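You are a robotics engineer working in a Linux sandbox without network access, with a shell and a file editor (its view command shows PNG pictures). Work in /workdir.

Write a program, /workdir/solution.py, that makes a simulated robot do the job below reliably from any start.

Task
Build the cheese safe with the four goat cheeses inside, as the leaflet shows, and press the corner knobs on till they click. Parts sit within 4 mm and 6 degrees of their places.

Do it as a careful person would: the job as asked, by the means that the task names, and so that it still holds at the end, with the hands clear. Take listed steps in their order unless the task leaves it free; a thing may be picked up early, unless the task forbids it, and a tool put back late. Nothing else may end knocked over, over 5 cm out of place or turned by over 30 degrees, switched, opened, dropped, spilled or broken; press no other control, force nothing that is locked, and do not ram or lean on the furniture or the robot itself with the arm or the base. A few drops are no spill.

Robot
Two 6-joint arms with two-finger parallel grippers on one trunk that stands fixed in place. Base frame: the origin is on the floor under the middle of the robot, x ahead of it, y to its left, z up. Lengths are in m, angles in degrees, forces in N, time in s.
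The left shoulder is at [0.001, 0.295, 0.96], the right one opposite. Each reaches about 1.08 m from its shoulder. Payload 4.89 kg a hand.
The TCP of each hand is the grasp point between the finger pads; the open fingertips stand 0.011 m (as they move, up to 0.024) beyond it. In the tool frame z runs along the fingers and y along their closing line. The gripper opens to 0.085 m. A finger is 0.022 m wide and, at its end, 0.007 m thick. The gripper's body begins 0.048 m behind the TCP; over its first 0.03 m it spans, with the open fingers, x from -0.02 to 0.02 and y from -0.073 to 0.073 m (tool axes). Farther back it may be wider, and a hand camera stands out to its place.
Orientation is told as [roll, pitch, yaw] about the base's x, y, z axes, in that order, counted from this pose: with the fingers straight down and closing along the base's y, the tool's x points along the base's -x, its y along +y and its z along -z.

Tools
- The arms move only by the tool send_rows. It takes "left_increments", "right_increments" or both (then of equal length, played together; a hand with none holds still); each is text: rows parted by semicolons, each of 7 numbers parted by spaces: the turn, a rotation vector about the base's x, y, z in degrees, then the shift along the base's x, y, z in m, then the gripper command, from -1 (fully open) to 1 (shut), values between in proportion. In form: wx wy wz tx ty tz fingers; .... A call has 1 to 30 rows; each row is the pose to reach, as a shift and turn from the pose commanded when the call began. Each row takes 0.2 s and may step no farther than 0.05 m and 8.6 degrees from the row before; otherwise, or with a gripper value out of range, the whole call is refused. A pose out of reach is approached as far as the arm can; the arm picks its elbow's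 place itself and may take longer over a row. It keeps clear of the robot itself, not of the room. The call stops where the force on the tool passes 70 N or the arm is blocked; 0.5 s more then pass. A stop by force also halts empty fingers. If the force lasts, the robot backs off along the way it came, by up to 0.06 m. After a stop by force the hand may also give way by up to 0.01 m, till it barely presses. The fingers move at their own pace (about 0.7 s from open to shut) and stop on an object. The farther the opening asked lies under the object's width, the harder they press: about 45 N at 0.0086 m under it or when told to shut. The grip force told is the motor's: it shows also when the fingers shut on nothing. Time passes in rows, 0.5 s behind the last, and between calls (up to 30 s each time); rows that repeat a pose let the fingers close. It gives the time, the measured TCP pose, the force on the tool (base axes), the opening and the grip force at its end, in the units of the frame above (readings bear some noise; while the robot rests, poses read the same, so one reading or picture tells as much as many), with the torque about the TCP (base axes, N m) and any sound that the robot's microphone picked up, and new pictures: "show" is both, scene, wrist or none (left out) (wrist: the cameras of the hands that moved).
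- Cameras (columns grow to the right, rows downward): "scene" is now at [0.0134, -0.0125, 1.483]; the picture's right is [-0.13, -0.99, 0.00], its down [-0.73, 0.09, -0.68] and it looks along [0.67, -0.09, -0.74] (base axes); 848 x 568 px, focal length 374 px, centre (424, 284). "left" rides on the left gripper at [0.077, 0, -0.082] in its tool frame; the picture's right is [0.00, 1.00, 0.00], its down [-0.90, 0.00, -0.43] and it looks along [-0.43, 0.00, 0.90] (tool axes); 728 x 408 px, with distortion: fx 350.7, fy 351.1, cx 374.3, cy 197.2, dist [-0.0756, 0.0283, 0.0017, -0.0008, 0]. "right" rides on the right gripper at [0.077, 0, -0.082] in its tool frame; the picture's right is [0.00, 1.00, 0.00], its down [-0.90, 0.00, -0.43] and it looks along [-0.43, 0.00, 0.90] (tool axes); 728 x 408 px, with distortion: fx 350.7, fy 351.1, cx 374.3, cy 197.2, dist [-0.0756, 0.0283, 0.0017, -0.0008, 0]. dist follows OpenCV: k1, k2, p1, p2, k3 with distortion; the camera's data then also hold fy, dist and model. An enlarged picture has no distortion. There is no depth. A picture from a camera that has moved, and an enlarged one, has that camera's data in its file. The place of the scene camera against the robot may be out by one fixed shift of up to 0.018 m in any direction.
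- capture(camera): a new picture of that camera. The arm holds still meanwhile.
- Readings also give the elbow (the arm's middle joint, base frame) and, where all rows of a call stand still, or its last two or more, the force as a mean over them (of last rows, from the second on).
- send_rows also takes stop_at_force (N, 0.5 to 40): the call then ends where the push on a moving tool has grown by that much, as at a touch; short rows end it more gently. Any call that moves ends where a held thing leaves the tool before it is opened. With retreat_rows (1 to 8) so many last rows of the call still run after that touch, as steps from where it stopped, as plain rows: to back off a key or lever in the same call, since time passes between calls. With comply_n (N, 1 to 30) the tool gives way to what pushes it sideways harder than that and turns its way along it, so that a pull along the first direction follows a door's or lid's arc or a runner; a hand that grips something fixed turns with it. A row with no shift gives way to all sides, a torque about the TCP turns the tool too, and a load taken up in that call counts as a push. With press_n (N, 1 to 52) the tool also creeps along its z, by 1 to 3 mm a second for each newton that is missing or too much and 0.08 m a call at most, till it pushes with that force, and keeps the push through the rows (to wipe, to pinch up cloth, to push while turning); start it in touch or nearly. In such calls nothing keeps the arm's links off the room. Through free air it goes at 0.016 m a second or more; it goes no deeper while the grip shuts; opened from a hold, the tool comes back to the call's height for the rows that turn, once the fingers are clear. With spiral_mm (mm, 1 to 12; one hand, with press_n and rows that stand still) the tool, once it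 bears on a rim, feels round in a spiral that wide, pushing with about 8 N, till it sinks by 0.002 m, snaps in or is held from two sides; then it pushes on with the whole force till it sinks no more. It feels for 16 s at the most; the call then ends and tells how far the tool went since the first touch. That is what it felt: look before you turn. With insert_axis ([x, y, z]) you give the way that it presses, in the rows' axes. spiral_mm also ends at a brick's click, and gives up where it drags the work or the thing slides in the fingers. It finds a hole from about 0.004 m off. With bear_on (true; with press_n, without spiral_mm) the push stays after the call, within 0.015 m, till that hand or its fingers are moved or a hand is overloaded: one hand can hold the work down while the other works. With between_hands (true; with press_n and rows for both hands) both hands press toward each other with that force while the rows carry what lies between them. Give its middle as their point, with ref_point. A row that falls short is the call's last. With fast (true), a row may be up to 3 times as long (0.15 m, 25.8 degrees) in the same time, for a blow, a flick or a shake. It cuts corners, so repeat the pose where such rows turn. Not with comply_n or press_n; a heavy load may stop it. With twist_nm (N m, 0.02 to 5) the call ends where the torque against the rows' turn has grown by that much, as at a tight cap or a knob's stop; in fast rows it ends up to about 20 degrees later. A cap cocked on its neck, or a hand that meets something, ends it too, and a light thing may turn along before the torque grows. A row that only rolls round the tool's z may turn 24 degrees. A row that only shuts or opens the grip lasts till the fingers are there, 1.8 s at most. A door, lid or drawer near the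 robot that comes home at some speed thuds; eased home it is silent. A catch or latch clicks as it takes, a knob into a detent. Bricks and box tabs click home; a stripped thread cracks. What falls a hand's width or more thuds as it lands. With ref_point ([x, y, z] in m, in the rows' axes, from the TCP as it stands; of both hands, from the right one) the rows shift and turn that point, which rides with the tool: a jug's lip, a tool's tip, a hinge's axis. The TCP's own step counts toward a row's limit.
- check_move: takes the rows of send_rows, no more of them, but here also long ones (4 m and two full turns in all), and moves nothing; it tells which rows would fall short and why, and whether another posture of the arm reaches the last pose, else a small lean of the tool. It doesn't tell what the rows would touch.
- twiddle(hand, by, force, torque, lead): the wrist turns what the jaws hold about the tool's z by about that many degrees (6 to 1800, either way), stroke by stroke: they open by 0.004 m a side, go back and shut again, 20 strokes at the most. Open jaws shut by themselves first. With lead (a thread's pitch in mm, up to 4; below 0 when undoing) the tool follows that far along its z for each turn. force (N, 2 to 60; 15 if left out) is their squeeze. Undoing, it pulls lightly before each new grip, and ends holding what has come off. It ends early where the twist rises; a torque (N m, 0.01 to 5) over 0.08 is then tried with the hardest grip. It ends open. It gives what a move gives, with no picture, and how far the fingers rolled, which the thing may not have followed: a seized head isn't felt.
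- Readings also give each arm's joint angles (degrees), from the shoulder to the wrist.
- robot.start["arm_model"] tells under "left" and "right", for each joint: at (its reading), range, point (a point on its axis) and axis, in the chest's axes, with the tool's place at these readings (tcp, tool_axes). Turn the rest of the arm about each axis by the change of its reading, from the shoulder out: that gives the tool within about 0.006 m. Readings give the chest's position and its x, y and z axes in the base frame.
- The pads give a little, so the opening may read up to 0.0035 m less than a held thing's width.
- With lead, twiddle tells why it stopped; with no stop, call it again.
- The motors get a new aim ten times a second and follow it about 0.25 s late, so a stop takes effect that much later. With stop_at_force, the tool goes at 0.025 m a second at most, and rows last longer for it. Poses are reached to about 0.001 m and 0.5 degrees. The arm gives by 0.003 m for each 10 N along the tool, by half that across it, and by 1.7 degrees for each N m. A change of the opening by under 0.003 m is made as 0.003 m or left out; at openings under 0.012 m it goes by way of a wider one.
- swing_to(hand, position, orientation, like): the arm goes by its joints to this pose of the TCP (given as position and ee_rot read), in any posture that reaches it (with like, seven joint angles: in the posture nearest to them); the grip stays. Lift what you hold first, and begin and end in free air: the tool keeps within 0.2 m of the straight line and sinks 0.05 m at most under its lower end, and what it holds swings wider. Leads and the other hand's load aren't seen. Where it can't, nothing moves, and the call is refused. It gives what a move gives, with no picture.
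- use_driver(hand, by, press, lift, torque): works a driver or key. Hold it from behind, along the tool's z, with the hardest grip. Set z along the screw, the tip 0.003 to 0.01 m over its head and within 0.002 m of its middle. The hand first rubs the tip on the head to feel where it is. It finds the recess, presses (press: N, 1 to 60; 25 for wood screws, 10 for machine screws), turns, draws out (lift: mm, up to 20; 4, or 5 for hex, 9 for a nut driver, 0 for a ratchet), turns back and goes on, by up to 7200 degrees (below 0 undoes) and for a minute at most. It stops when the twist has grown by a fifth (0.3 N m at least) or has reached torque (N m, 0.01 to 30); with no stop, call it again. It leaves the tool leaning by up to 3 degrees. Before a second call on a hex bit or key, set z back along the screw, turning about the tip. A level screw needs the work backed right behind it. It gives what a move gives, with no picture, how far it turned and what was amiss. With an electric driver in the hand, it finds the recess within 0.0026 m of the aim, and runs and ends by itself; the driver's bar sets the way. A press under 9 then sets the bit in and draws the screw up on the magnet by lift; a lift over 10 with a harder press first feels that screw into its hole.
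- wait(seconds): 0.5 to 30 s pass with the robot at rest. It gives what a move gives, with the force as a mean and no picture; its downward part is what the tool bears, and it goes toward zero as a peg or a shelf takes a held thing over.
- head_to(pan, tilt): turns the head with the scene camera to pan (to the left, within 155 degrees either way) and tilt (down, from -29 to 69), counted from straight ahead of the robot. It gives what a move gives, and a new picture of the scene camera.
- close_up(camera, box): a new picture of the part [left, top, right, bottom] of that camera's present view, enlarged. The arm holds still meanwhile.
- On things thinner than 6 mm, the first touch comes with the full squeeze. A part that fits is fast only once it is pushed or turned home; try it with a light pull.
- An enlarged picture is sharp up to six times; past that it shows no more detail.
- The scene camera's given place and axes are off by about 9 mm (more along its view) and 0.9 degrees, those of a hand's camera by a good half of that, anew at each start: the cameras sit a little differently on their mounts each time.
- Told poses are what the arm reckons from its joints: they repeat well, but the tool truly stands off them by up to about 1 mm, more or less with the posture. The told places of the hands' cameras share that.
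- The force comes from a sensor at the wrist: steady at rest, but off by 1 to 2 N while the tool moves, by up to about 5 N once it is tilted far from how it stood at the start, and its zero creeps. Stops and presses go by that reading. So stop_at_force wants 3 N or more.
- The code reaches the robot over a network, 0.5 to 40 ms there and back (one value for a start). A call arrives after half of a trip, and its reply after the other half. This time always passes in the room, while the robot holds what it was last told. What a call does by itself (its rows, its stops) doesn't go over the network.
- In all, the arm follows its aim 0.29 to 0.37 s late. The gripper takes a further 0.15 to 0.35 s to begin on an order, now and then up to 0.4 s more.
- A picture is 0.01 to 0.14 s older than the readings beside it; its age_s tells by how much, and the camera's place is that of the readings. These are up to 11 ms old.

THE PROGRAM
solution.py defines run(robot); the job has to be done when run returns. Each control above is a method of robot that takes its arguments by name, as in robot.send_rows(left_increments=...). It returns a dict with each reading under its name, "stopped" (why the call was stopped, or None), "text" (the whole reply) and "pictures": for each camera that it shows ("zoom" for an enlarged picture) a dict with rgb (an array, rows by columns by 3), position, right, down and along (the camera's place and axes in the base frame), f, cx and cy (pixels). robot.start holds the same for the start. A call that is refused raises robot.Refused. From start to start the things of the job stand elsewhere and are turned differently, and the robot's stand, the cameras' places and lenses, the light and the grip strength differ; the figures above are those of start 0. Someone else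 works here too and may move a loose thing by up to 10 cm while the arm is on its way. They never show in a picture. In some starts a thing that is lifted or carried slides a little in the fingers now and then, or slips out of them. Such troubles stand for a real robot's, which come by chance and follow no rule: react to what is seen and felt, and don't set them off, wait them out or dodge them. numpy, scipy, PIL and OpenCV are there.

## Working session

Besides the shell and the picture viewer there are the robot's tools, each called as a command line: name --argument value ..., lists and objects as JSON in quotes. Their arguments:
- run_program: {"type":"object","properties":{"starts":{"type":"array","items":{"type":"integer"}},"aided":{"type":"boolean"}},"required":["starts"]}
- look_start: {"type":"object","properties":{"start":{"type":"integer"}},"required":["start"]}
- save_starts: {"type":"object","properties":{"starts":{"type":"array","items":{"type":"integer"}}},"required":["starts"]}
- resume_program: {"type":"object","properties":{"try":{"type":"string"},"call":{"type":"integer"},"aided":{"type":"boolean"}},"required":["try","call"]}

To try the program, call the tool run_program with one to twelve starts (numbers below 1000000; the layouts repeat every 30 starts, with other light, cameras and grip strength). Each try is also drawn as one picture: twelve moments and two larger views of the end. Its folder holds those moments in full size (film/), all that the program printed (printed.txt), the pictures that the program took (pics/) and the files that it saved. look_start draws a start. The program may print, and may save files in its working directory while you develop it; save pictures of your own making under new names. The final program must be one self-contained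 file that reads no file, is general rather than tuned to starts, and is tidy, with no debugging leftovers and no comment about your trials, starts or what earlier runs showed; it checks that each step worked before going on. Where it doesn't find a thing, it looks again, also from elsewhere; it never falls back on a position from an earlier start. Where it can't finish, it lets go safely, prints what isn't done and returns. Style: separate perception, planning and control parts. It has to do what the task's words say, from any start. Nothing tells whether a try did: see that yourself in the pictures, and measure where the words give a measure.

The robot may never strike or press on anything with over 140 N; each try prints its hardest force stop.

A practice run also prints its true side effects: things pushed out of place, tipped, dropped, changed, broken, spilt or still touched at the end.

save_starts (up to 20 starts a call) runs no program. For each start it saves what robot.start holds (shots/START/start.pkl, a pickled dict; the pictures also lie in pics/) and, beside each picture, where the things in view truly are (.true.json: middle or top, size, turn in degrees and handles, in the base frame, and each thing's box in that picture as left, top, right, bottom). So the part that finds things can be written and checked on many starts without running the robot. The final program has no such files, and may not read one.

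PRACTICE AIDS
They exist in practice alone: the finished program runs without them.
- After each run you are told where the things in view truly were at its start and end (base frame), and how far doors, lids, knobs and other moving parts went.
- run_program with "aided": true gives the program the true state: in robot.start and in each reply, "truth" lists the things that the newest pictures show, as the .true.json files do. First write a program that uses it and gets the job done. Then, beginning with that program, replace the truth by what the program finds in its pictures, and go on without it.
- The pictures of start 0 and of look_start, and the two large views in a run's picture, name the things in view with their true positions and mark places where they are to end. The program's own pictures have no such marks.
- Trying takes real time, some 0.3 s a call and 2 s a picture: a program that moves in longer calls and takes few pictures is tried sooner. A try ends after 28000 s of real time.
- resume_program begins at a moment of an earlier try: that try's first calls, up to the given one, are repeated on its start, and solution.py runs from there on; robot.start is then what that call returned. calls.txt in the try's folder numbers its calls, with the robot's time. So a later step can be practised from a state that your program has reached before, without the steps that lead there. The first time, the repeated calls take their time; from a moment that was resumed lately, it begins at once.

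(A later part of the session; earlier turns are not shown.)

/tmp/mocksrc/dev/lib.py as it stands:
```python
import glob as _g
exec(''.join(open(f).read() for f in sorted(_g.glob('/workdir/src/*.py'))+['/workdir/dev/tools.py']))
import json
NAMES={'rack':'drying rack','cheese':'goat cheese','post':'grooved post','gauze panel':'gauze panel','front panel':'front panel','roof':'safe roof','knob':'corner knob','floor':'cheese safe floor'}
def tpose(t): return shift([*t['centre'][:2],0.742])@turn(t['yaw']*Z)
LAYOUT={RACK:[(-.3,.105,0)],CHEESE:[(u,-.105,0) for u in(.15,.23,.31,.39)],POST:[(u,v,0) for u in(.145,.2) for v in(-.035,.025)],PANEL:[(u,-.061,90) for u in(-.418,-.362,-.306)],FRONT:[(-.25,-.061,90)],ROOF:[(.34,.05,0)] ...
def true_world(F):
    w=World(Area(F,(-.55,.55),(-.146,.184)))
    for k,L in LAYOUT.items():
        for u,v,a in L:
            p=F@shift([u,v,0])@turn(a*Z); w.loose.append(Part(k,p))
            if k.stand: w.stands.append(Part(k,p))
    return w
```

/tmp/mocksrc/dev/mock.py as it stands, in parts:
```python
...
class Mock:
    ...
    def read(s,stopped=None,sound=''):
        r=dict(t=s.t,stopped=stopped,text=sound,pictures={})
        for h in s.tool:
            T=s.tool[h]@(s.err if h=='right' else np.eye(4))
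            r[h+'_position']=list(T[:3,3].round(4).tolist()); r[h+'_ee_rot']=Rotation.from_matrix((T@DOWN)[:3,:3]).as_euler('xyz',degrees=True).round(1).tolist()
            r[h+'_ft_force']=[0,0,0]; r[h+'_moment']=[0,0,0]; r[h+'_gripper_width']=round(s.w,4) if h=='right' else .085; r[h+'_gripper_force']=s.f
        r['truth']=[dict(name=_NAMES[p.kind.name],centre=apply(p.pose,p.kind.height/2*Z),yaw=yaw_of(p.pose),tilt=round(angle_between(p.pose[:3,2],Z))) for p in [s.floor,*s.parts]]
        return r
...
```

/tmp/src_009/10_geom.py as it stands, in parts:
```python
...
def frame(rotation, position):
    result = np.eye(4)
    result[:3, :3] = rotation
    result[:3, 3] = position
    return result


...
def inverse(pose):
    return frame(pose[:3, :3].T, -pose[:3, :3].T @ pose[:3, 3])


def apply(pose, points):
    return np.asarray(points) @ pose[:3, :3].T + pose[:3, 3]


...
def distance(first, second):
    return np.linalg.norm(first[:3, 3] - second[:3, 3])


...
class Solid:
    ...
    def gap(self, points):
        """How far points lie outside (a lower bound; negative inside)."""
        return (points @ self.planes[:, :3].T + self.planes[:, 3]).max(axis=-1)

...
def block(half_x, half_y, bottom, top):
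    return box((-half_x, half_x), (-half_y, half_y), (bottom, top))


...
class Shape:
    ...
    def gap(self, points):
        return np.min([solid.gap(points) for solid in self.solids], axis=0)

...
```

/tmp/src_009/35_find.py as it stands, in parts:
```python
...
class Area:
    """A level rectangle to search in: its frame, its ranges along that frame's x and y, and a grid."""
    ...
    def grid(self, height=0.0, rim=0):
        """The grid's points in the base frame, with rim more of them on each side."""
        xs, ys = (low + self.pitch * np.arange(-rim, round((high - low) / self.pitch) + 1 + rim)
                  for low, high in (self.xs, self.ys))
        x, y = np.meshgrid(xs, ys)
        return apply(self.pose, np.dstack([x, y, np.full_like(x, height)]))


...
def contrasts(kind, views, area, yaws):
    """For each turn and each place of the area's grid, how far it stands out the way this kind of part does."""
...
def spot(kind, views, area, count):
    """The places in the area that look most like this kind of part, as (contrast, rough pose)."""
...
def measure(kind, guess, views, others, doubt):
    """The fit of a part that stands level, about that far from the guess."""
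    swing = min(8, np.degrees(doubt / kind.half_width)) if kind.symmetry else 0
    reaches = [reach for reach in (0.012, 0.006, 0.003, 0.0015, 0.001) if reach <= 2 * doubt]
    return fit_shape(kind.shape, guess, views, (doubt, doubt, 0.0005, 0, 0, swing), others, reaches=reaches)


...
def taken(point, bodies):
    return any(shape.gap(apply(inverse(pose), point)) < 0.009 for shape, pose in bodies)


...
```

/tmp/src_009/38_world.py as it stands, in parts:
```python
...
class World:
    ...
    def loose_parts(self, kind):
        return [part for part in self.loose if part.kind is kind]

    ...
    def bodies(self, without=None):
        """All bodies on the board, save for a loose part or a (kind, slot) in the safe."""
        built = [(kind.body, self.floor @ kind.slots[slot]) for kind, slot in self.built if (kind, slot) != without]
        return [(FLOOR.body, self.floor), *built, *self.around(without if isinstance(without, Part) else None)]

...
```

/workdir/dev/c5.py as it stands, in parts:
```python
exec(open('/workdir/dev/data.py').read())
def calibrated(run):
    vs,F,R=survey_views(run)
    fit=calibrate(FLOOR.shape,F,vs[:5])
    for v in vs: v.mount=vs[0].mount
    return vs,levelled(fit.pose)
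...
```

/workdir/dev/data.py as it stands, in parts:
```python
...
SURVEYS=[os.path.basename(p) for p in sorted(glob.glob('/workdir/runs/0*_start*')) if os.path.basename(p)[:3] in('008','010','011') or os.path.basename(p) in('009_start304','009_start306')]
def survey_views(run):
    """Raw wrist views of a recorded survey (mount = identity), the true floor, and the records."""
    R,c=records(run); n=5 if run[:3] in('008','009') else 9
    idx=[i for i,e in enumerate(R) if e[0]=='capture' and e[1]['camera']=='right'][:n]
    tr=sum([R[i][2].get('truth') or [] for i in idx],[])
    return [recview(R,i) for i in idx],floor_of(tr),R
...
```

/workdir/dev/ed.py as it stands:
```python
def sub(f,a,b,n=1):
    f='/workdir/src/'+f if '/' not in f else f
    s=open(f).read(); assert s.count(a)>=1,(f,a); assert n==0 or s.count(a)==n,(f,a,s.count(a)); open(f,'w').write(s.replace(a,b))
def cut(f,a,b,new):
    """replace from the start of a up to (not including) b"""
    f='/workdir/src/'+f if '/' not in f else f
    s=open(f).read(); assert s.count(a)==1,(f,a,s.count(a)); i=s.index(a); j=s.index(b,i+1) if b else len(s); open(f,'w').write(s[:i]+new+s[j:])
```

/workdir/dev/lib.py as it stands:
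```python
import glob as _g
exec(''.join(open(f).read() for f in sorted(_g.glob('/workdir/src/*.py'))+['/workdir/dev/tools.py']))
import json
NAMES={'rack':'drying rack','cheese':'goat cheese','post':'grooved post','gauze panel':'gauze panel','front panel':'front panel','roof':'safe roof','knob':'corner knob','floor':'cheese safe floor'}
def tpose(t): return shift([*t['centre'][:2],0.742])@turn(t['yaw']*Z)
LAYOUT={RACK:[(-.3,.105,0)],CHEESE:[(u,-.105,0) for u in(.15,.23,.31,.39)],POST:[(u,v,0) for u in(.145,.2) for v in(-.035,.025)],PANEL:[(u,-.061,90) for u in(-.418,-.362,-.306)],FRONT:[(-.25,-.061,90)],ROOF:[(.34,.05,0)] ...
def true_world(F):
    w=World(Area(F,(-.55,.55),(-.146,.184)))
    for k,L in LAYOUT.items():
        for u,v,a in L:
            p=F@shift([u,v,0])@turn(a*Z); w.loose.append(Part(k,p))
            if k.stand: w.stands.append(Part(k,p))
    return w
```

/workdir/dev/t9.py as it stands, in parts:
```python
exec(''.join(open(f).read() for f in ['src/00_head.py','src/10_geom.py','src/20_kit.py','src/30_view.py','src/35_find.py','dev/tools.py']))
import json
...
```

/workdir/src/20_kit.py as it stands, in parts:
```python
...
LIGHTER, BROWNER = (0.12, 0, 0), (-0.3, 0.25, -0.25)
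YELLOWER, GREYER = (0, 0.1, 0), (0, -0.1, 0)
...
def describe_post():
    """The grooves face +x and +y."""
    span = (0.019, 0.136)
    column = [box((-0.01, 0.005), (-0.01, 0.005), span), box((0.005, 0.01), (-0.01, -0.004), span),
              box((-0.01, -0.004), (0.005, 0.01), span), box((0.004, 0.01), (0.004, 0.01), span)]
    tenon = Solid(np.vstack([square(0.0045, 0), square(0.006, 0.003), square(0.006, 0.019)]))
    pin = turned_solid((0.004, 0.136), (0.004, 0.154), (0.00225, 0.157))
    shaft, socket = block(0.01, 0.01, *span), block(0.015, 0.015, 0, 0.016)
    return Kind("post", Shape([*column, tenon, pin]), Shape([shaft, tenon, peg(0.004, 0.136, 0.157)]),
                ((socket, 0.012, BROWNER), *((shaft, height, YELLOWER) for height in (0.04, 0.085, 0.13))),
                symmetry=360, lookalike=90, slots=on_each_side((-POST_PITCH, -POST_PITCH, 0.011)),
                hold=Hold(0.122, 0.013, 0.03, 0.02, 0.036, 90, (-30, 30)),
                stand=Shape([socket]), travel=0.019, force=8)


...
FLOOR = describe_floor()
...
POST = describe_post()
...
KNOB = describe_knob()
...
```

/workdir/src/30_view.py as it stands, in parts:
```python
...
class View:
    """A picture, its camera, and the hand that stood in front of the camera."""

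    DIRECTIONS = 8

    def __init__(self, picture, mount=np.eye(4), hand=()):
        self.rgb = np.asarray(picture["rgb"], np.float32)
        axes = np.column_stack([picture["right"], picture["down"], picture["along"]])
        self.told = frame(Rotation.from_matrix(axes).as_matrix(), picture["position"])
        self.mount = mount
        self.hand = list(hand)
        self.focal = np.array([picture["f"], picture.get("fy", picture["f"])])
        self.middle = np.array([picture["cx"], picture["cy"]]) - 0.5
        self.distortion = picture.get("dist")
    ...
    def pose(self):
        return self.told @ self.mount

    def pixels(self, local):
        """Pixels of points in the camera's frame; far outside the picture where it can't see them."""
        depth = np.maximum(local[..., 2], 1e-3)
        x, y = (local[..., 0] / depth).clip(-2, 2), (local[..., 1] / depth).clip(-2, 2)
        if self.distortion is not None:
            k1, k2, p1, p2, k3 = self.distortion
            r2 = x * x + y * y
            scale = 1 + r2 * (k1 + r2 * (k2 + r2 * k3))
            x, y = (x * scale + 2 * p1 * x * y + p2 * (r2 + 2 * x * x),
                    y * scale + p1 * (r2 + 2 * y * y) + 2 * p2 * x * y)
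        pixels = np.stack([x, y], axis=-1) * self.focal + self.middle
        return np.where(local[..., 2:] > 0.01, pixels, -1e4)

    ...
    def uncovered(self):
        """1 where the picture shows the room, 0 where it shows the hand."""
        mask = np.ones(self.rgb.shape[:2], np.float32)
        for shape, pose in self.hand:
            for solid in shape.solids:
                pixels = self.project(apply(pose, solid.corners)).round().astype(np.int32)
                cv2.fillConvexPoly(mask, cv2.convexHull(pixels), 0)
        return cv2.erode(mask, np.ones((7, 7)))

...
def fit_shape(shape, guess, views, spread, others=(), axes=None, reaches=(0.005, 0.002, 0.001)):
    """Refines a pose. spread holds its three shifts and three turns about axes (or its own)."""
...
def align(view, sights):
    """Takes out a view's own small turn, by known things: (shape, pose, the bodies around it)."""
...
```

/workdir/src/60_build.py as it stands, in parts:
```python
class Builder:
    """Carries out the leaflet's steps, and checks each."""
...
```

```bash
cd /workdir; python - <<'EOF'
exec(open('/workdir/dev/ed.py').read())
sub('30_view.py','''                cv2.fillConvexPoly(mask, cv2.convexHull(pixels), 0)
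''','''                if pixels.min() > self.UNSEEN:
                    cv2.fillConvexPoly(mask, cv2.convexHull(pixels), 0)
''')
sub('30_view.py','''    DIRECTIONS = 8
''','''    DIRECTIONS = 8
    UNSEEN = -10000  # the pixel of a point that isn't in front of the camera
''')
sub('30_view.py','pixels, -1e4)','pixels, self.UNSEEN)')
sub('30_view.py','''"""Pixels of points in the camera's frame; far outside the picture where it can't see them."""''','''"""The pixels of points in the camera's frame."""''')
EOF
cat > dev/c8.py <<'EOF'
exec(open('/workdir/dev/c5.py').read().split("if __name__")[0])
import pickle
D={}
for run in SURVEYS:
    vs,F=calibrated(run); tw=true_world(F); tw.align(vs)
    D[run]=(F,[v.mount for v in vs])
pickle.dump(D,open('/workdir/dev/aligned.pkl','wb'))
EOF
python dev/c8.py
cat >> dev/data.py <<'EOF'
def aligned(run):
    F,M=pickle.load(open('/workdir/dev/aligned.pkl','rb'))[run]; vs=survey_views(run)[0]
    for v,m in zip(vs,M): v.mount=m
    return vs,F
EOF
cat > dev/c9.py <<'EOF'
exec(open('/workdir/dev/data.py').read())
import dataclasses
for run in SURVEYS:
    vs,F=aligned(run); V=vs[:5]; tw=true_world(F); area=Area(F,(-.55,.55),(-.186,.244)); out=[]
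    for kind in (POST,):
        others=[(p.kind.body,p.pose) for p in tw.loose if p.kind not in (POST,KNOB)]+[(FLOOR.body,F)]
        S=[(c,g) for c,g in spot(kind,V,area,300) if not taken(apply(g,kind.body.centre),others)]
        for p in tw.loose_parts(kind):
            r=[i for i,(c,g) in enumerate(S) if distance(g,p.pose)<0.012]
            each=[contrasts(dataclasses.replace(kind,contrasts=(c,)),V,Area(p.pose,(0,0),(0,0)),(0,)).item() for c in kind.contrasts]
            out.append('%s %s'%(('#%d %.2f %2.0fmm'%(r[0],S[r[0]][0],1000*distance(S[r[0]][1],p.pose)) if r else 'NONE'),np.round(each,1)))
    print(run[-3:],*out,sep=' | ')
EOF
python dev/c9.py
```

```text
201 | #1 0.42  3mm [0.6 0.3 0.3 0.1] | #0 0.50  2mm [0.7 0.4 0.4 0.4] | #3 0.33  8mm [0.4 0.3 0.3 0.1] | #2 0.40  6mm [0.5 0.3 0.3 0.1]
202 | #2 0.48  5mm [0.6 0.5 0.3 0.2] | #0 0.53  1mm [0.6 0.4 0.5 0.4] | #1 0.49  3mm [0.4 0.4 0.5 0.5] | #3 0.41  2mm [0.3 0.3 0.4 0.5]
203 | #1 0.40  3mm [0.6 0.3 0.3 0.1] | #0 0.48  2mm [0.6 0.4 0.4 0.2] | #4 0.32  4mm [0.4 0.3 0.4 0.1] | #2 0.36  2mm [0.5 0.4 0.3 0.1]
304 | #2 0.33  4mm [0.6 0.2 0.1 0.2] | #1 0.36  2mm [0.5 0.3 0.2 0.2] | NONE [ 0.4  0.1 -0.   0.2] | #0 0.38  1mm [0.4 0.4 0.4 0.3]
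306 | #2 0.44  1mm [0.6 0.3 0.2 0.4] | #0 0.53  3mm [0.7 0.5 0.4 0.4] | #4 0.36  4mm [0.4 0.2 0.2 0.5] | #1 0.47  2mm [0.5 0.4 0.4 0.4]
305 | #2 0.40 11mm [0.5 0.2 0.2 0.3] | #0 0.48  2mm [0.6 0.4 0.5 0.4] | #9 0.33  2mm [0.4 0.2 0.2 0.4] | #1 0.45  2mm [0.4 0.4 0.6 0.3]
307 | #2 0.40  2mm [0.6 0.3 0.3 0.1] | #1 0.46  1mm [0.7 0.4 0.4 0.3] | #5 0.34  2mm [0.5 0.2 0.1 0.5] | #0 0.48  2mm [0.4 0.5 0.6 0.4]
308 | #1 0.48  1mm [0.6 0.5 0.4 0.4] | #2 0.48  3mm [0.6 0.5 0.3 0.4] | #3 0.41  5mm [0.5 0.4 0.3 0.5] | #0 0.49  2mm [0.5 0.4 0.4 0.5]
310 | #2 0.44  4mm [0.6 0.4 0.4 0.5] | #0 0.53  2mm [0.6 0.5 0.5 0.5] | #3 0.40  3mm [0.5 0.2 0.2 0.4] | #1 0.48  3mm [0.6 0.5 0.4 0.4]
311 | #3 0.44  1mm [0.7 0.4 0.3 0.3] | #1 0.47  2mm [0.7 0.4 0.4 0.3] | #2 0.46  1mm [0.5 0.3 0.4 0.6] | #0 0.52  2mm [0.5 0.5 0.6 0.5]
312 | #2 0.45  4mm [0.6 0.4 0.3 0.3] | #0 0.52  2mm [0.6 0.5 0.5 0.5] | #3 0.41  1mm [0.5 0.3 0.3 0.5] | #1 0.49  1mm [0.5 0.4 0.6 0.5]
313 | #4 0.34 11mm [0.6 0.2 0.2 0.3] | #0 0.50  8mm [0.6 0.4 0.5 0.4] | #7 0.31  2mm [0.4 0.2 0.1 0.4] | #1 0.45  2mm [0.4 0.4 0.5 0.4]
314 | #2 0.43 11mm [0.5 0.2 0.2 0.3] | #0 0.50  2mm [0.7 0.5 0.4 0.4] | NONE [0.4 0.2 0.3 0.5] | #1 0.47  2mm [0.5 0.5 0.5 0.3]
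315 | #2 0.41  4mm [0.6 0.4 0.3 0.4] | #0 0.51  3mm [0.6 0.5 0.5 0.5] | #3 0.39  1mm [0.5 0.3 0.2 0.5] | #1 0.48  1mm [0.4 0.3 0.6 0.5]
316 | #3 0.38  2mm [0.6 0.3 0.3 0.1] | #0 0.44  2mm [0.7 0.4 0.3 0.2] | #2 0.39  2mm [0.5 0.2 0.2 0.5] | #1 0.40  1mm [0.2 0.4 0.6 0.4]
317 | #3 0.39  1mm [0.6 0.3 0.3 0.3] | #0 0.51  2mm [0.6 0.4 0.5 0.4] | #4 0.36  2mm [0.5 0.2 0.2 0.4] | #1 0.49  4mm [0.4 0.5 0.6 0.4]
318 | #2 0.41  2mm [0.6 0.3 0.3 0.4] | #0 0.50  2mm [0.6 0.4 0.4 0.5] | #3 0.40  1mm [0.5 0.3 0.3 0.5] | #1 0.49  2mm [0.4 0.5 0.6 0.4]
319 | #2 0.43  1mm [0.6 0.3 0.3 0.3] | #0 0.51  1mm [0.7 0.5 0.4 0.4] | #4 0.37  2mm [0.5 0.3 0.2 0.4] | #1 0.47  3mm [0.5 0.4 0.4 0.4]
320 | #2 0.44  4mm [0.6 0.4 0.3 0.4] | #1 0.48  2mm [0.6 0.5 0.4 0.5] | #3 0.37  8mm [0.4 0.3 0.2 0.4] | #0 0.51  2mm [0.5 0.5 0.4 0.5]
321 | #1 0.46  1mm [0.7 0.5 0.3 0.2] | #2 0.46  2mm [0.7 0.4 0.4 0.3] | #3 0.43  1mm [0.5 0.3 0.2 0.6] | #0 0.50  1mm [0.4 0.5 0.5 0.5]
```

```bash
cd /workdir; cat > dev/c9.py <<'EOF'
exec(open('/workdir/dev/data.py').read())
import dataclasses
shaft, socket = block(0.01, 0.01, .019,.136), block(0.015, 0.015, 0, 0.016)
VAR={'now':POST.contrasts,
 'sock':((socket,0.012,BROWNER),),
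 'sock2':((socket,0.004,BROWNER),(socket,0.014,BROWNER),(shaft,0.03,YELLOWER)),
 'sockL':((socket,0.008,BROWNER),(shaft,0.03,LIGHTER),(shaft,0.03,YELLOWER),(shaft,0.13,LIGHTER)),
 'both':((socket,0.008,BROWNER),(socket,0.014,BROWNER),*((shaft,h,(0.15,0.08,0)) for h in (0.04,0.085,0.13))),
 'both2':((socket,0.012,BROWNER),*((shaft,h,(0.1,0.08,0)) for h in (0.04,0.085,0.134))),
 'top':((socket,0.012,BROWNER),(shaft,0.134,(0.15,0.05,0))),
 }
res={k:[] for k in VAR}
for run in SURVEYS[int(sys.argv[1])::2]:
    vs,F=aligned(run); V=vs[:5]; tw=true_world(F); area=Area(F,(-.5,.5),(-.186,.224))
    others=[b for b in tw.bodies() if b[0] not in (POST.body,POST.stand)]
    for name,c in VAR.items():
        kind=dataclasses.replace(POST,contrasts=c)
        S=[(c,g) for c,g in spot(kind,V,area,300) if not taken(apply(g,kind.body.centre),others)]
        out=[]
        for p in tw.loose_parts(POST):
            r=[i for i,(c,g) in enumerate(S) if distance(g,p.pose)<0.014]
            out.append((r[0],1000*distance(S[r[0]][1],p.pose)) if r else (99,99))
        res[name].append('%d/%d'%tuple(np.max(out,axis=0)))
for k,v in res.items(): print('%-6s'%k,*['%6s'%x for x in v])
EOF
export OMP_NUM_THREADS=1 OPENBLAS_NUM_THREADS=1; (python dev/c9.py 0 > /tmp/a0.txt & python dev/c9.py 1 > /tmp/a1.txt; wait); cat /tmp/a0.txt /tmp/a1.txt
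```

```text
now       3/9    4/5    3/4    6/2    3/4    3/2   5/13    3/9    3/2    3/4
sock     20/1   10/3   17/4   12/1    4/2    4/2   31/2   68/5    9/1    9/2
sock2     4/4    7/4   10/4    7/2    3/2    3/1   26/2   17/2    4/1    3/1
sockL    11/4   13/3    5/4    5/1    5/2    6/3    5/4    3/7   10/7    4/5
both    15/10    9/3    4/3    8/3    3/2   19/3    3/3   6/10   49/5    5/6
both2   41/10  11/13    6/3  10/13   14/5   28/7   10/1   7/13  48/13   15/3
top      34/7   12/3    5/1    6/2    4/2    4/2    5/1    9/8    5/2    3/2
now       3/6   68/8   8/10    3/4    3/2   6/10    3/3    4/4    4/1    3/3
sock     19/6   16/4   30/2    5/3    7/1   24/3    8/3   22/4    5/1   10/1
sock2    13/6   11/4   17/3    3/1    3/1   19/4    4/1    5/1    4/1    3/1
sockL    15/5    5/7    7/4    4/2    8/3    4/4    7/7    7/2    9/2    9/2
both    99/99    5/2    4/3    5/3   14/3    6/2   16/5    6/2   11/2   10/3
both2   99/99  10/10    7/1   27/2  14/13   10/2   30/3   16/2   18/2   17/3
top      49/9    7/1    5/2    3/2    3/1    5/1    5/2    5/2    4/2    4/1
```

```bash
cd /workdir; cat > dev/c10.py <<'EOF'
exec(open('/workdir/dev/data.py').read())
import dataclasses
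shaft, socket = block(0.01, 0.01, .019,.136), block(0.015, 0.015, 0, 0.016)
B={'s4':(socket,0.004,BROWNER),'s14':(socket,0.014,BROWNER),'d4':(socket,0.004,(-.5,0,0)),'d14':(socket,0.014,(-.5,0,0))}
for h in (0.03,0.08,0.134):
    B['y%d'%(h*1000)]=(shaft,h,YELLOWER); B['l%d'%(h*1000)]=(shaft,h,LIGHTER)
data=[]
for run in SURVEYS[int(sys.argv[1])::2]:
    vs,F=aligned(run); tw=true_world(F); area=Area(F,(-.5,.5),(-.186,.224))
    others=[b for b in tw.bodies() if b[0] not in (POST.body,POST.stand)]
    G=area.grid(POST.body.centre[2]); free=np.ones(G.shape[:2],bool)
    for sh,T in others: free&=sh.gap(apply(inverse(T),G))>=0.009
    near=np.array([np.linalg.norm((G-p.pose[:3,3])[...,:2],axis=-1)<0.012 for p in tw.loose_parts(POST)])
    for V in [vs[:5]]+([vs] if len(vs)>5 else []):
        maps={k:contrasts(dataclasses.replace(POST,contrasts=(c,)),V,area,(0,30,60)) for k,c in B.items()}
        data.append((run,maps,free,near))
pickle.dump(data,open('/tmp/c10_%s.pkl'%sys.argv[1],'wb'))
EOF
export OMP_NUM_THREADS=1 OPENBLAS_NUM_THREADS=1; (python dev/c10.py 0 & python dev/c10.py 1; wait)
cat > dev/c11.py <<'EOF'
import pickle,numpy as np,itertools
from scipy import ndimage
data=pickle.load(open('/tmp/c10_0.pkl','rb'))+pickle.load(open('/tmp/c10_1.pkl','rb'))
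keys=list(data[0][1]); out=[]
for n in (3,4,5):
  for combo in itertools.combinations(keys,n):
    rs=[]
    for run,maps,free,near in data:
        b=sum(maps[k] for k in combo).max(0)/n
        pk=(b==ndimage.maximum_filter(b,7))&free; vals=b[pk]
        worst=min((b[pk&m].max() if (pk&m).any() else -9) for m in near)
        rs.append((min(99,int((vals>worst).sum())),worst))
    r=np.array([x[0] for x in rs]); out.append((r.mean(),r.max(),np.sort(r)[-4:],round(min(x[1] for x in rs),2),combo))
for o in sorted(out,key=lambda o:o[0])[:20]: print(o)
EOF
python dev/c11.py
```

```text
(np.float64(3.085714285714286), np.int64(4), array([3, 4, 4, 4]), np.float32(0.29), ('s4', 's14', 'l30', 'y80', 'l134'))
(np.float64(3.2), np.int64(5), array([4, 4, 4, 5]), np.float32(0.28), ('s14', 'd4', 'l30', 'y80', 'l134'))
(np.float64(3.2285714285714286), np.int64(4), array([4, 4, 4, 4]), np.float32(0.29), ('s14', 'd4', 'y30', 'l30', 'y80'))
(np.float64(3.257142857142857), np.int64(5), array([4, 5, 5, 5]), np.float32(0.27), ('s4', 's14', 'y80', 'y134', 'l134'))
(np.float64(3.257142857142857), np.int64(5), array([4, 4, 5, 5]), np.float32(0.27), ('s4', 'd14', 'y30', 'l30', 'y80'))
(np.float64(3.257142857142857), np.int64(5), array([4, 4, 4, 5]), np.float32(0.28), ('s4', 'd14', 'l30', 'y80', 'l134'))
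(np.float64(3.2857142857142856), np.int64(4), array([4, 4, 4, 4]), np.float32(0.3), ('s4', 'd4', 'y30', 'l30', 'y80'))
(np.float64(3.2857142857142856), np.int64(6), array([4, 4, 5, 6]), np.float32(0.28), ('s14', 'd14', 'l30', 'y80', 'l134'))
(np.float64(3.3142857142857145), np.int64(4), array([4, 4, 4, 4]), np.float32(0.28), ('s4', 's14', 'l30', 'y80', 'y134'))
(np.float64(3.3714285714285714), np.int64(7), array([4, 4, 5, 7]), np.float32(0.29), ('s4', 'd4', 'l30', 'y80', 'l134'))
(np.float64(3.4), np.int64(5), array([4, 4, 4, 5]), np.float32(0.27), ('s14', 'd4', 'l30', 'y80', 'y134'))
(np.float64(3.4285714285714284), np.int64(5), array([4, 4, 5, 5]), np.float32(0.3), ('s4', 's14', 'l30', 'y80'))
(np.float64(3.4285714285714284), np.int64(6), array([4, 5, 5, 6]), np.float32(0.3), ('s4', 's14', 'y30', 'l30', 'y80'))
(np.float64(3.4285714285714284), np.int64(10), array([ 4,  5,  5, 10]), np.float32(0.26), ('s4', 's14', 'y30', 'y80', 'y134'))
(np.float64(3.4285714285714284), np.int64(6), array([4, 4, 4, 6]), np.float32(0.27), ('s4', 'd14', 'l30', 'y80', 'y134'))
(np.float64(3.4285714285714284), np.int64(7), array([5, 5, 5, 7]), np.float32(0.27), ('d4', 'd14', 'l30', 'y80', 'l134'))
(np.float64(3.4285714285714284), np.int64(7), array([4, 4, 5, 7]), np.float32(0.27), ('d4', 'y30', 'l30', 'y80', 'l134'))
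(np.float64(3.4571428571428573), np.int64(9), array([5, 5, 5, 9]), np.float32(0.27), ('s4', 'd4', 'y30', 'y80', 'y134'))
(np.float64(3.4571428571428573), np.int64(7), array([4, 4, 5, 7]), np.float32(0.26), ('d4', 'd14', 'y30', 'l30', 'y80'))
(np.float64(3.4857142857142858), np.int64(8), array([5, 6, 6, 8]), np.float32(0.28), ('s4', 's14', 'y80', 'y134'))
```

```bash
cd /workdir; python - <<'EOF'
exec(open('/workdir/dev/ed.py').read())
sub('20_kit.py','''                ((socket, 0.012, BROWNER), *((shaft, height, YELLOWER) for height in (0.04, 0.085, 0.13))),
''','''                ((socket, 0.004, BROWNER), (socket, 0.014, BROWNER),
                 (shaft, 0.03, LIGHTER), (shaft, 0.08, YELLOWER), (shaft, 0.134, LIGHTER)),
''')
EOF
cat > dev/c12.py <<'EOF'
exec(open('/workdir/dev/data.py').read())
for run in SURVEYS[int(sys.argv[1])::2]:
    vs,F=aligned(run); V=vs[:5]; tw=true_world(F); area=Area(F,(-.55,.55),(-.186,.244)); out=[]; known=[(FLOOR.body,F)]
    for kind in Builder.SEARCH_ORDER:
        S=[(c,g) for c,g in spot(kind,V,area,300) if not taken(apply(g,kind.body.centre),known)]; rs=[]; ws=[]
        for p in tw.loose_parts(kind):
            r=[i for i,(c,g) in enumerate(S) if distance(g,p.pose)<0.02]
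            rs.append((r[0],S[r[0]][0]) if r else (99,0))
            oth=[b for b in tw.bodies(p) if not (b[0] is kind.stand)]
            f=measure(kind,p.pose,V,oth,0.002); g=[fit_shape(kind.shape,f.pose,[v],(1e-6,0,0,0,0,0),oth,reaches=(0.001,)) for v in V]
            g=sorted([(x.length/kind.shape.radius/1000,x.quality) for x in g if x.quality>0.55],reverse=True)+[(0,0)]*2; ws.append(g[1][0])
        known+=[(kind.body,p.pose) for p in tw.loose_parts(kind)]
        out.append('%s #%d %.2f w%.1f'%(kind.name[:5],max(r[0] for r in rs),min(r[1] for r in rs),min(ws)))
    print(run[-3:],*out,sep=' | ')
EOF
export OMP_NUM_THREADS=1 OPENBLAS_NUM_THREADS=1; (python dev/c12.py 0 > /tmp/a0.txt & python dev/c12.py 1 > /tmp/a1.txt; wait); sort /tmp/a0.txt /tmp/a1.txt
```

```text
201 | roof #0 0.48 w5.9 | rack #0 0.86 w29.2 | chees #3 0.85 w2.5 | front #0 0.53 w9.1 | gauze #2 0.43 w0.0 | post #4 0.34 w6.7 | knob #3 0.83 w5.2
202 | roof #0 0.51 w5.5 | rack #0 0.84 w29.8 | chees #3 0.78 w2.6 | front #0 0.49 w9.3 | gauze #4 0.43 w0.0 | post #3 0.30 w4.4 | knob #3 0.81 w5.4
203 | roof #0 0.48 w6.0 | rack #0 0.87 w28.7 | chees #3 0.86 w2.2 | front #0 0.52 w9.7 | gauze #4 0.44 w0.0 | post #3 0.35 w6.4 | knob #3 0.83 w5.2
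304 | roof #0 0.54 w7.8 | rack #0 0.83 w22.2 | chees #3 0.81 w2.3 | front #0 0.51 w12.1 | gauze #15 0.32 w1.5 | post #4 0.38 w4.5 | knob #3 0.74 w4.2
305 | roof #0 0.62 w8.4 | rack #0 0.81 w21.9 | chees #3 0.80 w0.7 | front #0 0.51 w11.6 | gauze #6 0.41 w3.6 | post #3 0.39 w3.7 | knob #3 0.82 w4.2
306 | roof #0 0.56 w8.0 | rack #0 0.90 w22.4 | chees #3 0.82 w1.3 | front #0 0.41 w11.8 | gauze #2 0.40 w3.3 | post #3 0.44 w3.8 | knob #3 0.83 w4.2
307 | roof #0 0.62 w7.8 | rack #0 0.88 w22.1 | chees #3 0.78 w1.3 | front #0 0.51 w11.5 | gauze #5 0.39 w3.5 | post #3 0.39 w4.0 | knob #3 0.83 w4.0
308 | roof #0 0.56 w6.1 | rack #0 0.88 w23.9 | chees #3 0.80 w0.0 | front #0 0.48 w11.5 | gauze #2 0.45 w3.6 | post #3 0.37 w3.9 | knob #3 0.78 w4.2
310 | roof #0 0.55 w8.6 | rack #0 0.88 w23.3 | chees #3 0.86 w4.3 | front #0 0.45 w10.1 | gauze #2 0.43 w3.7 | post #3 0.40 w4.4 | knob #3 0.81 w4.4
311 | roof #0 0.66 w7.9 | rack #0 0.88 w23.0 | chees #3 0.80 w0.0 | front #0 0.48 w11.4 | gauze #2 0.42 w4.9 | post #3 0.39 w4.2 | knob #3 0.85 w4.2
312 | roof #0 0.59 w8.2 | rack #0 0.90 w22.6 | chees #3 0.82 w1.1 | front #0 0.37 w13.0 | gauze #2 0.40 w3.7 | post #3 0.38 w4.0 | knob #3 0.83 w4.2
313 | roof #0 0.63 w7.8 | rack #0 0.88 w21.3 | chees #3 0.84 w2.3 | front #0 0.54 w10.1 | gauze #2 0.46 w3.4 | post #3 0.40 w3.7 | knob #3 0.81 w4.0
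314 | roof #0 0.64 w8.2 | rack #0 0.84 w22.3 | chees #3 0.84 w2.5 | front #0 0.48 w11.1 | gauze #2 0.42 w4.0 | post #3 0.40 w3.4 | knob #3 0.79 w4.2
315 | roof #0 0.59 w8.1 | rack #0 0.86 w22.1 | chees #3 0.80 w0.7 | front #0 0.43 w11.9 | gauze #4 0.41 w3.2 | post #3 0.39 w4.0 | knob #3 0.84 w4.2
316 | roof #0 0.60 w8.9 | rack #0 0.79 w23.6 | chees #3 0.80 w0.0 | front #0 0.47 w13.0 | gauze #5 0.35 w0.0 | post #3 0.34 w4.6 | knob #3 0.77 w4.6
317 | roof #0 0.58 w8.7 | rack #0 0.87 w22.7 | chees #3 0.80 w0.0 | front #0 0.50 w11.1 | gauze #2 0.45 w3.9 | post #3 0.38 w4.2 | knob #3 0.83 w4.2
318 | roof #0 0.63 w8.0 | rack #0 0.89 w22.0 | chees #3 0.80 w0.0 | front #0 0.47 w12.2 | gauze #6 0.38 w4.3 | post #3 0.37 w3.4 | knob #3 0.84 w4.0
319 | roof #0 0.54 w8.7 | rack #0 0.89 w23.2 | chees #3 0.86 w4.1 | front #0 0.46 w9.9 | gauze #4 0.41 w4.0 | post #3 0.36 w4.2 | knob #3 0.83 w4.4
320 | roof #0 0.57 w6.8 | rack #0 0.90 w23.1 | chees #3 0.80 w0.0 | front #0 0.45 w11.0 | gauze #2 0.45 w3.8 | post #3 0.40 w3.7 | knob #3 0.81 w4.0
321 | roof #0 0.62 w7.9 | rack #0 0.87 w23.0 | chees #3 0.80 w0.0 | front #0 0.48 w11.1 | gauze #3 0.39 w2.0 | post #3 0.37 w4.3 | knob #3 0.81 w4.2
```

```bash
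cd /workdir; for r in 010_start305 010_start307 010_start308; do echo $r; grep -A40 -- "-- goat cheese only 0.0484" runs/$r/log.txt | sed -E 's/\[[^]]*\]//g' | cut -c1-150 | head -0; awk '/-- goat cheese/{printf "\n%s %s:",$4,$5;f=1;next} /-- corner/{f=0} f&&/ w /{for(i=1;i<=NF;i++) if($i=="w") printf " %s/%s",$(i+1),$(i+2)}' runs/$r/log.txt; echo; done; grep -n -B3 -A12 "left the tool" runs/009_start305/log.txt | cut -c1-330 | head -80
```

```text
010_start305

only 0.0484: 0.0495/4.0 0.0495/4.5 0.0495/3.6 0.0625/0.1
only 0.048: 0.0495/4.1 0.0495/5.8 0.0495/5.6 0.0625/0.0
move 0.048: 0.0495/4.7 0.0495/5.2 0.0495/4.9 0.0495/4.8 0.0625/0.0
pre 0.048: 0.0532/0.1 0.0532/1.4 0.0495/4.3 0.0495/3.9 0.0625/0.0
only 0.0474: 0.0495/6.6 0.0495/6.5 0.0495/6.5 0.062/0.0
only 0.0465: 0.0495/11.8 0.0495/11.9 0.0495/11.9 0.0627/0.0
move 0.0465: 0.0495/11.3 0.0495/10.6 0.0495/10.9 0.0495/11.2 0.0616/0.1
only 0.045: 0.0493/17.5 0.0493/18.1 0.0493/18.1 0.0625/0.1
only 0.0: 0.0493/38.0 0.0493/37.7 0.0493/37.1 0.0616/0.1 0.0616/0.0 0.0337/0.0 0.0337/0.0 0.0337/0.1 0.0337/0.1
010_start307

only 0.0484: 0.05/3.1 0.05/3.0 0.05/3.1 0.0624/0.0
only 0.048: 0.05/2.3 0.05/3.3 0.05/3.0 0.0624/0.1
move 0.048: 0.05/2.6 0.05/3.0 0.05/2.8 0.05/3.2 0.0624/0.0
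pre 0.048: 0.0537/0.2 0.05/2.8 0.05/2.3 0.05/3.2 0.0624/0.0
only 0.0474: 0.0497/4.2 0.0497/4.5 0.0497/4.4 0.0624/0.1
only 0.0465: 0.0497/5.8 0.0497/5.6 0.0497/6.5 0.0621/0.1
move 0.0465: 0.0497/6.5 0.0497/6.0 0.0497/6.1 0.0497/6.5 0.0621/0.0
only 0.045: 0.0497/11.1 0.0497/11.5 0.0497/11.1 0.0616/0.0
only 0.0: 0.0491/22.6 0.0491/22.8 0.0491/22.5 0.0621/0.0 0.0621/0.1 0.034/0.1 0.034/0.0 0.034/0.0 0.034/0.1
010_start308

only 0.0484: 0.0495/4.7 0.0495/4.8 0.0495/4.6 0.0625/0.0
only 0.048: 0.0495/4.8 0.0495/4.7 0.0495/4.8 0.0625/0.1
move 0.048: 0.0495/4.3 0.0495/4.3 0.0495/4.1 0.0495/3.9 0.0625/0.0
pre 0.048: 0.0532/0.0 0.0495/4.8 0.0495/4.2 0.0495/4.9 0.0625/0.0
only 0.0474: 0.0495/7.5 0.0495/7.5 0.0495/7.4 0.062/0.1
only 0.0465: 0.0495/12.4 0.0495/11.5 0.0495/11.9 0.0625/0.2
move 0.0465: 0.0495/11.6 0.0495/12.0 0.0495/12.4 0.0495/12.5 0.0625/0.1
only 0.045: 0.0493/20.2 0.0493/21.1 0.0493/20.4 0.062/0.1
only 0.0: 0.0493/44.8 0.0493/44.5 0.0493/44.3 0.0625/0.0 0.0625/0.0 0.0343/0.0 0.0343/0.0 0.0343/0.2 0.0343/0.0
110-  facings cheese [88] False
111- loose cheese q 0.82/330 (-0.5 0.8 0.2 mm; 0.0 0.0 -0.0) err(-0.9 -0.3 1.3; yaw -0.3 tilt 0)
112-   #33 64.5 send_rows n2 {'stop_at_force': 4} [0.9033, -0.5006, 0.7688] [-0.1, 0.0, 90.7] F [0.1, -0.2, 0.2] M [0.02, 0.03, 0.01] w 0.0625 0.1  
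113:   #34 67.3 send_rows n1  [0.9029, -0.5004, 0.7694] [-0.2, 0.0, 90.7] F [0.9, -0.6, 2.1] M [0.04, -0.01, 0.01] w 0.0495 9.4 stopped in row 1 (right hand): the held thing left the tool; the commanded pose is now the 
114:   #35 69.3 send_rows n15  [0.8525, -0.4852, 0.8619] [-0.3, 0.0, 90.7] F [-0.1, -0.1, -0.5] M [0.03, -0.01, -0.01] w 0.0488 0.0 stopped in row 6 (right hand): the held thing left the tool; the commanded pose is now the 
115-   #36 capture
116-   #37 70.4 send_rows n1  [0.8523, -0.4851, 0.8623] [-0.3, 0.0, 90.7] F [0.0, -0.2, 0.2] M [0.03, 0.0, 0.0] w 0.0627 0.1  
117-  mishap the cheese has slipped out of the fingers
118-   #38 73.1 send_rows n10  [0.7731, -0.2756, 1.0429] [-0.2, 0.2, 15.8] F [0.3, -0.1, -0.2] M [0.02, 0.03, 0.0] w 0.0851 0.0  
119-   #39 capture
120- placed cheese 0 q 0.25/171 (-3.8 1.7 0.1 mm; -0.0 -0.0 -0.0) err(-0.9 -67.3 2.1; yaw -0.2 tilt 0)
121- placed cheese 1 q 0.22/165 (-1.2 1.6 -0.1 mm; -0.0 -0.0 -0.0) err(65.1 -67.3 2.1; yaw -0.2 tilt 0)
122- placed cheese 2 q 0.42/129 (-1.3 3.3 0.2 mm; -0.0 -0.0 -0.0) err(65.1 -1.3 2.1; yaw -0.2 tilt 0)
123- placed cheese 3 q 0.92/159 (0.6 0.5 0.0 mm; 0.0 0.0 -0.0) err(-0.9 -1.3 2.1; yaw -0.2 tilt 0)
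124-== call 39 t 73 cpu 17 built 2
125-   #40 capture
126-  facings cheese [54] False
--
132- loose cheese q 0.90/333 (-0.6 0.9 0.2 mm; 0.0 0.0 -0.0) err(-0.6 -0.4 1.3; yaw -0.3 tilt 0)
133-   #43 79.9 send_rows n2 {'stop_at_force': 4} [0.901, -0.4992, 0.7685] [-0.2, -0.1, 90.6] F [0.0, -0.3, 0.3] M [0.05, 0.01, 0.01] w 0.0625 0.1  
134-   #44 82.0 send_rows n1  [0.901, -0.4991, 0.7689] [-0.3, -0.1, 90.6] F [-0.1, -0.2, 0.5] M [0.01, -0.01, 0.01] w 0.0493 34.7  
135:   #45 83.0 send_rows n15  [0.901, -0.4992, 0.7737] [-0.3, -0.1, 90.6] F [-0.1, -0.2, -0.3] M [0.04, -0.01, 0.0] w 0.0495 9.1 stopped in row 1 (right hand): the held thing left the tool; the commanded pose is now the 
136-   #46 capture
137- held cheese q 0.98/414 vs grip (-0.5 -0.2 0.1 mm; -0.0 -0.0 0.0) err(-0.5 -0.2 1.2; yaw 0.6 tilt 0)
138-   #47 86.8 send_rows n14  [0.8115, -0.3104, 0.822] [-0.1, 0.0, 90.7] F [0.1, -0.6, -0.6] M [0.08, 0.0, 0.01] w 0.0495 4.7  
139-   #48 capture
140- held cheese q 0.94/414 vs grip (0.1 0.2 0.2 mm; 0.0 -0.0 -0.0) err(-0.6 -0.5 1.7; yaw -0.3 tilt 0)
141- safe q 0.96/1383 err(-0.2 -0.1 1.5; yaw -0.3 tilt 0) part vs seat (-1.2 -0.4 11.7 mm; 0.1 -0.2 -0.0)
142-   #49 88.5 send_rows n2 {'stop_at_force': 3} [0.8125, -0.3107, 0.8091] [-0.1, -0.1, 90.7] F [-0.1, -0.2, 0.1] M [0.04, -0.02, 0.01] w 0.0495 4.9 stopped in row 2 (right hand): the force on the tool changed by as much as was asked; the  
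143-  gap cheese (0, 0) -0.0012
144-   #50 90.4 send_rows n4  [0.8125, -0.3107, 0.8626] [-0.1, 0.0, 90.7] F [-0.2, -0.7, -0.1] M [0.09, -0.02, -0.01] w 0.0625 0.0  
145-   #51 capture
146- placed cheese 1 q 0.84/336 (-0.4 -0.4 0.6 mm; 0.0 -0.0 -0.0) err(-0.0 -1.0 2.3; yaw -0.3 tilt 0)
147- placed cheese 3 q 0.88/198 (0.4 -0.6 0.1 mm; -0.0 -0.0 0.0) err(-0.4 -0.8 2.1; yaw -0.3 tilt 0)
--
152-  facings cheese [135] False
153- loose cheese q 0.96/327 (0.1 1.4 0.3 mm; 0.0 0.0 -0.0) err(0.6 -0.0 1.3; yaw -0.3 tilt 0)
154-   #54 99.8 send_rows n2 {'stop_at_force': 4} [0.9601, -0.5565, 0.7699] [0.1, -4.9, 0.7] F [0.0, -0.4, 0.4] M [0.05, 0.01, 0.03] w 0.0625 0.2  
155:   #55 102.2 send_rows n1  [0.9601, -0.5565, 0.7698] [0.1, -5.0, 0.7] F [-0.1, -0.3, 0.2] M [0.03, -0.01, 0.02] w 0.0576 1.6 stopped in row 1 (right hand): the held thing left the tool; the commanded pose is now the 
156-   #56 103.5 send_rows n1  [0.9601, -0.5565, 0.7698] [0.1, -5.0, 0.7] F [-0.1, -0.2, 0.2] M [0.01, 0.0, 0.03] w 0.0625 0.2  
157-   #57 104.6 send_rows n1  [0.9601, -0.5565, 0.7698] [0.1, -5.0, 0.7] F [0.0, -0.4, 0.2] M [0.04, 0.01, 0.03] w 0.0495 6.1  
158-   #58 111.6 send_rows n19  [0.8569, -0.2644, 0.8229] [0.1, -5.0, 0.7] F [-0.2, -0.3, -0.4] M [0.05, -0.03, 0.02] w 0.0495 6.1  
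159-   #59 capture
160- held cheese q 0.97/294 vs grip (0.4 -0.3 -0.0 mm; 0.0 -0.0 0.0) err(0.1 0.3 1.4; yaw -0.3 tilt 0)
161- safe q 0.94/1036 err(0.4 0.2 1.5; yaw -0.2 tilt 0) part vs seat (-0.4 -0.8 11.4 mm; 0.1 -0.1 -0.1)
162-   #60 113.3 send_rows n2 {'stop_at_force': 3} [0.8576, -0.2638, 0.8103] [0.1, -5.0, 0.7] F [-0.2, -0.4, 0.6] M [0.05, -0.04, 0.03] w 0.0495 5.6 stopped in row 2 (right hand): the force on the tool changed by as much as was asked; the  
163-  gap cheese (0, 0) -0.0012
164-   #61 115.2 send_rows n4  [0.8536, -0.264, 0.8635] [0.1, -5.0, 0.7] F [-0.2, -0.3, -0.1] M [0.04, -0.01, 0.0] w 0.062 0.1  
165-   #62 capture
166- placed cheese 1 q 0.86/396 (-0.5 -0.2 0.2 mm; -0.0 0.0 -0.0) err(0.4 -0.6 2.0; yaw -0.3 tilt 0)
167- placed cheese 2 q 0.97/270 (-0.5 -0.1 0.2 mm; 0.0 0.0 -0.0) err(0.3 -0.4 2.0; yaw -0.3 tilt 0)
```

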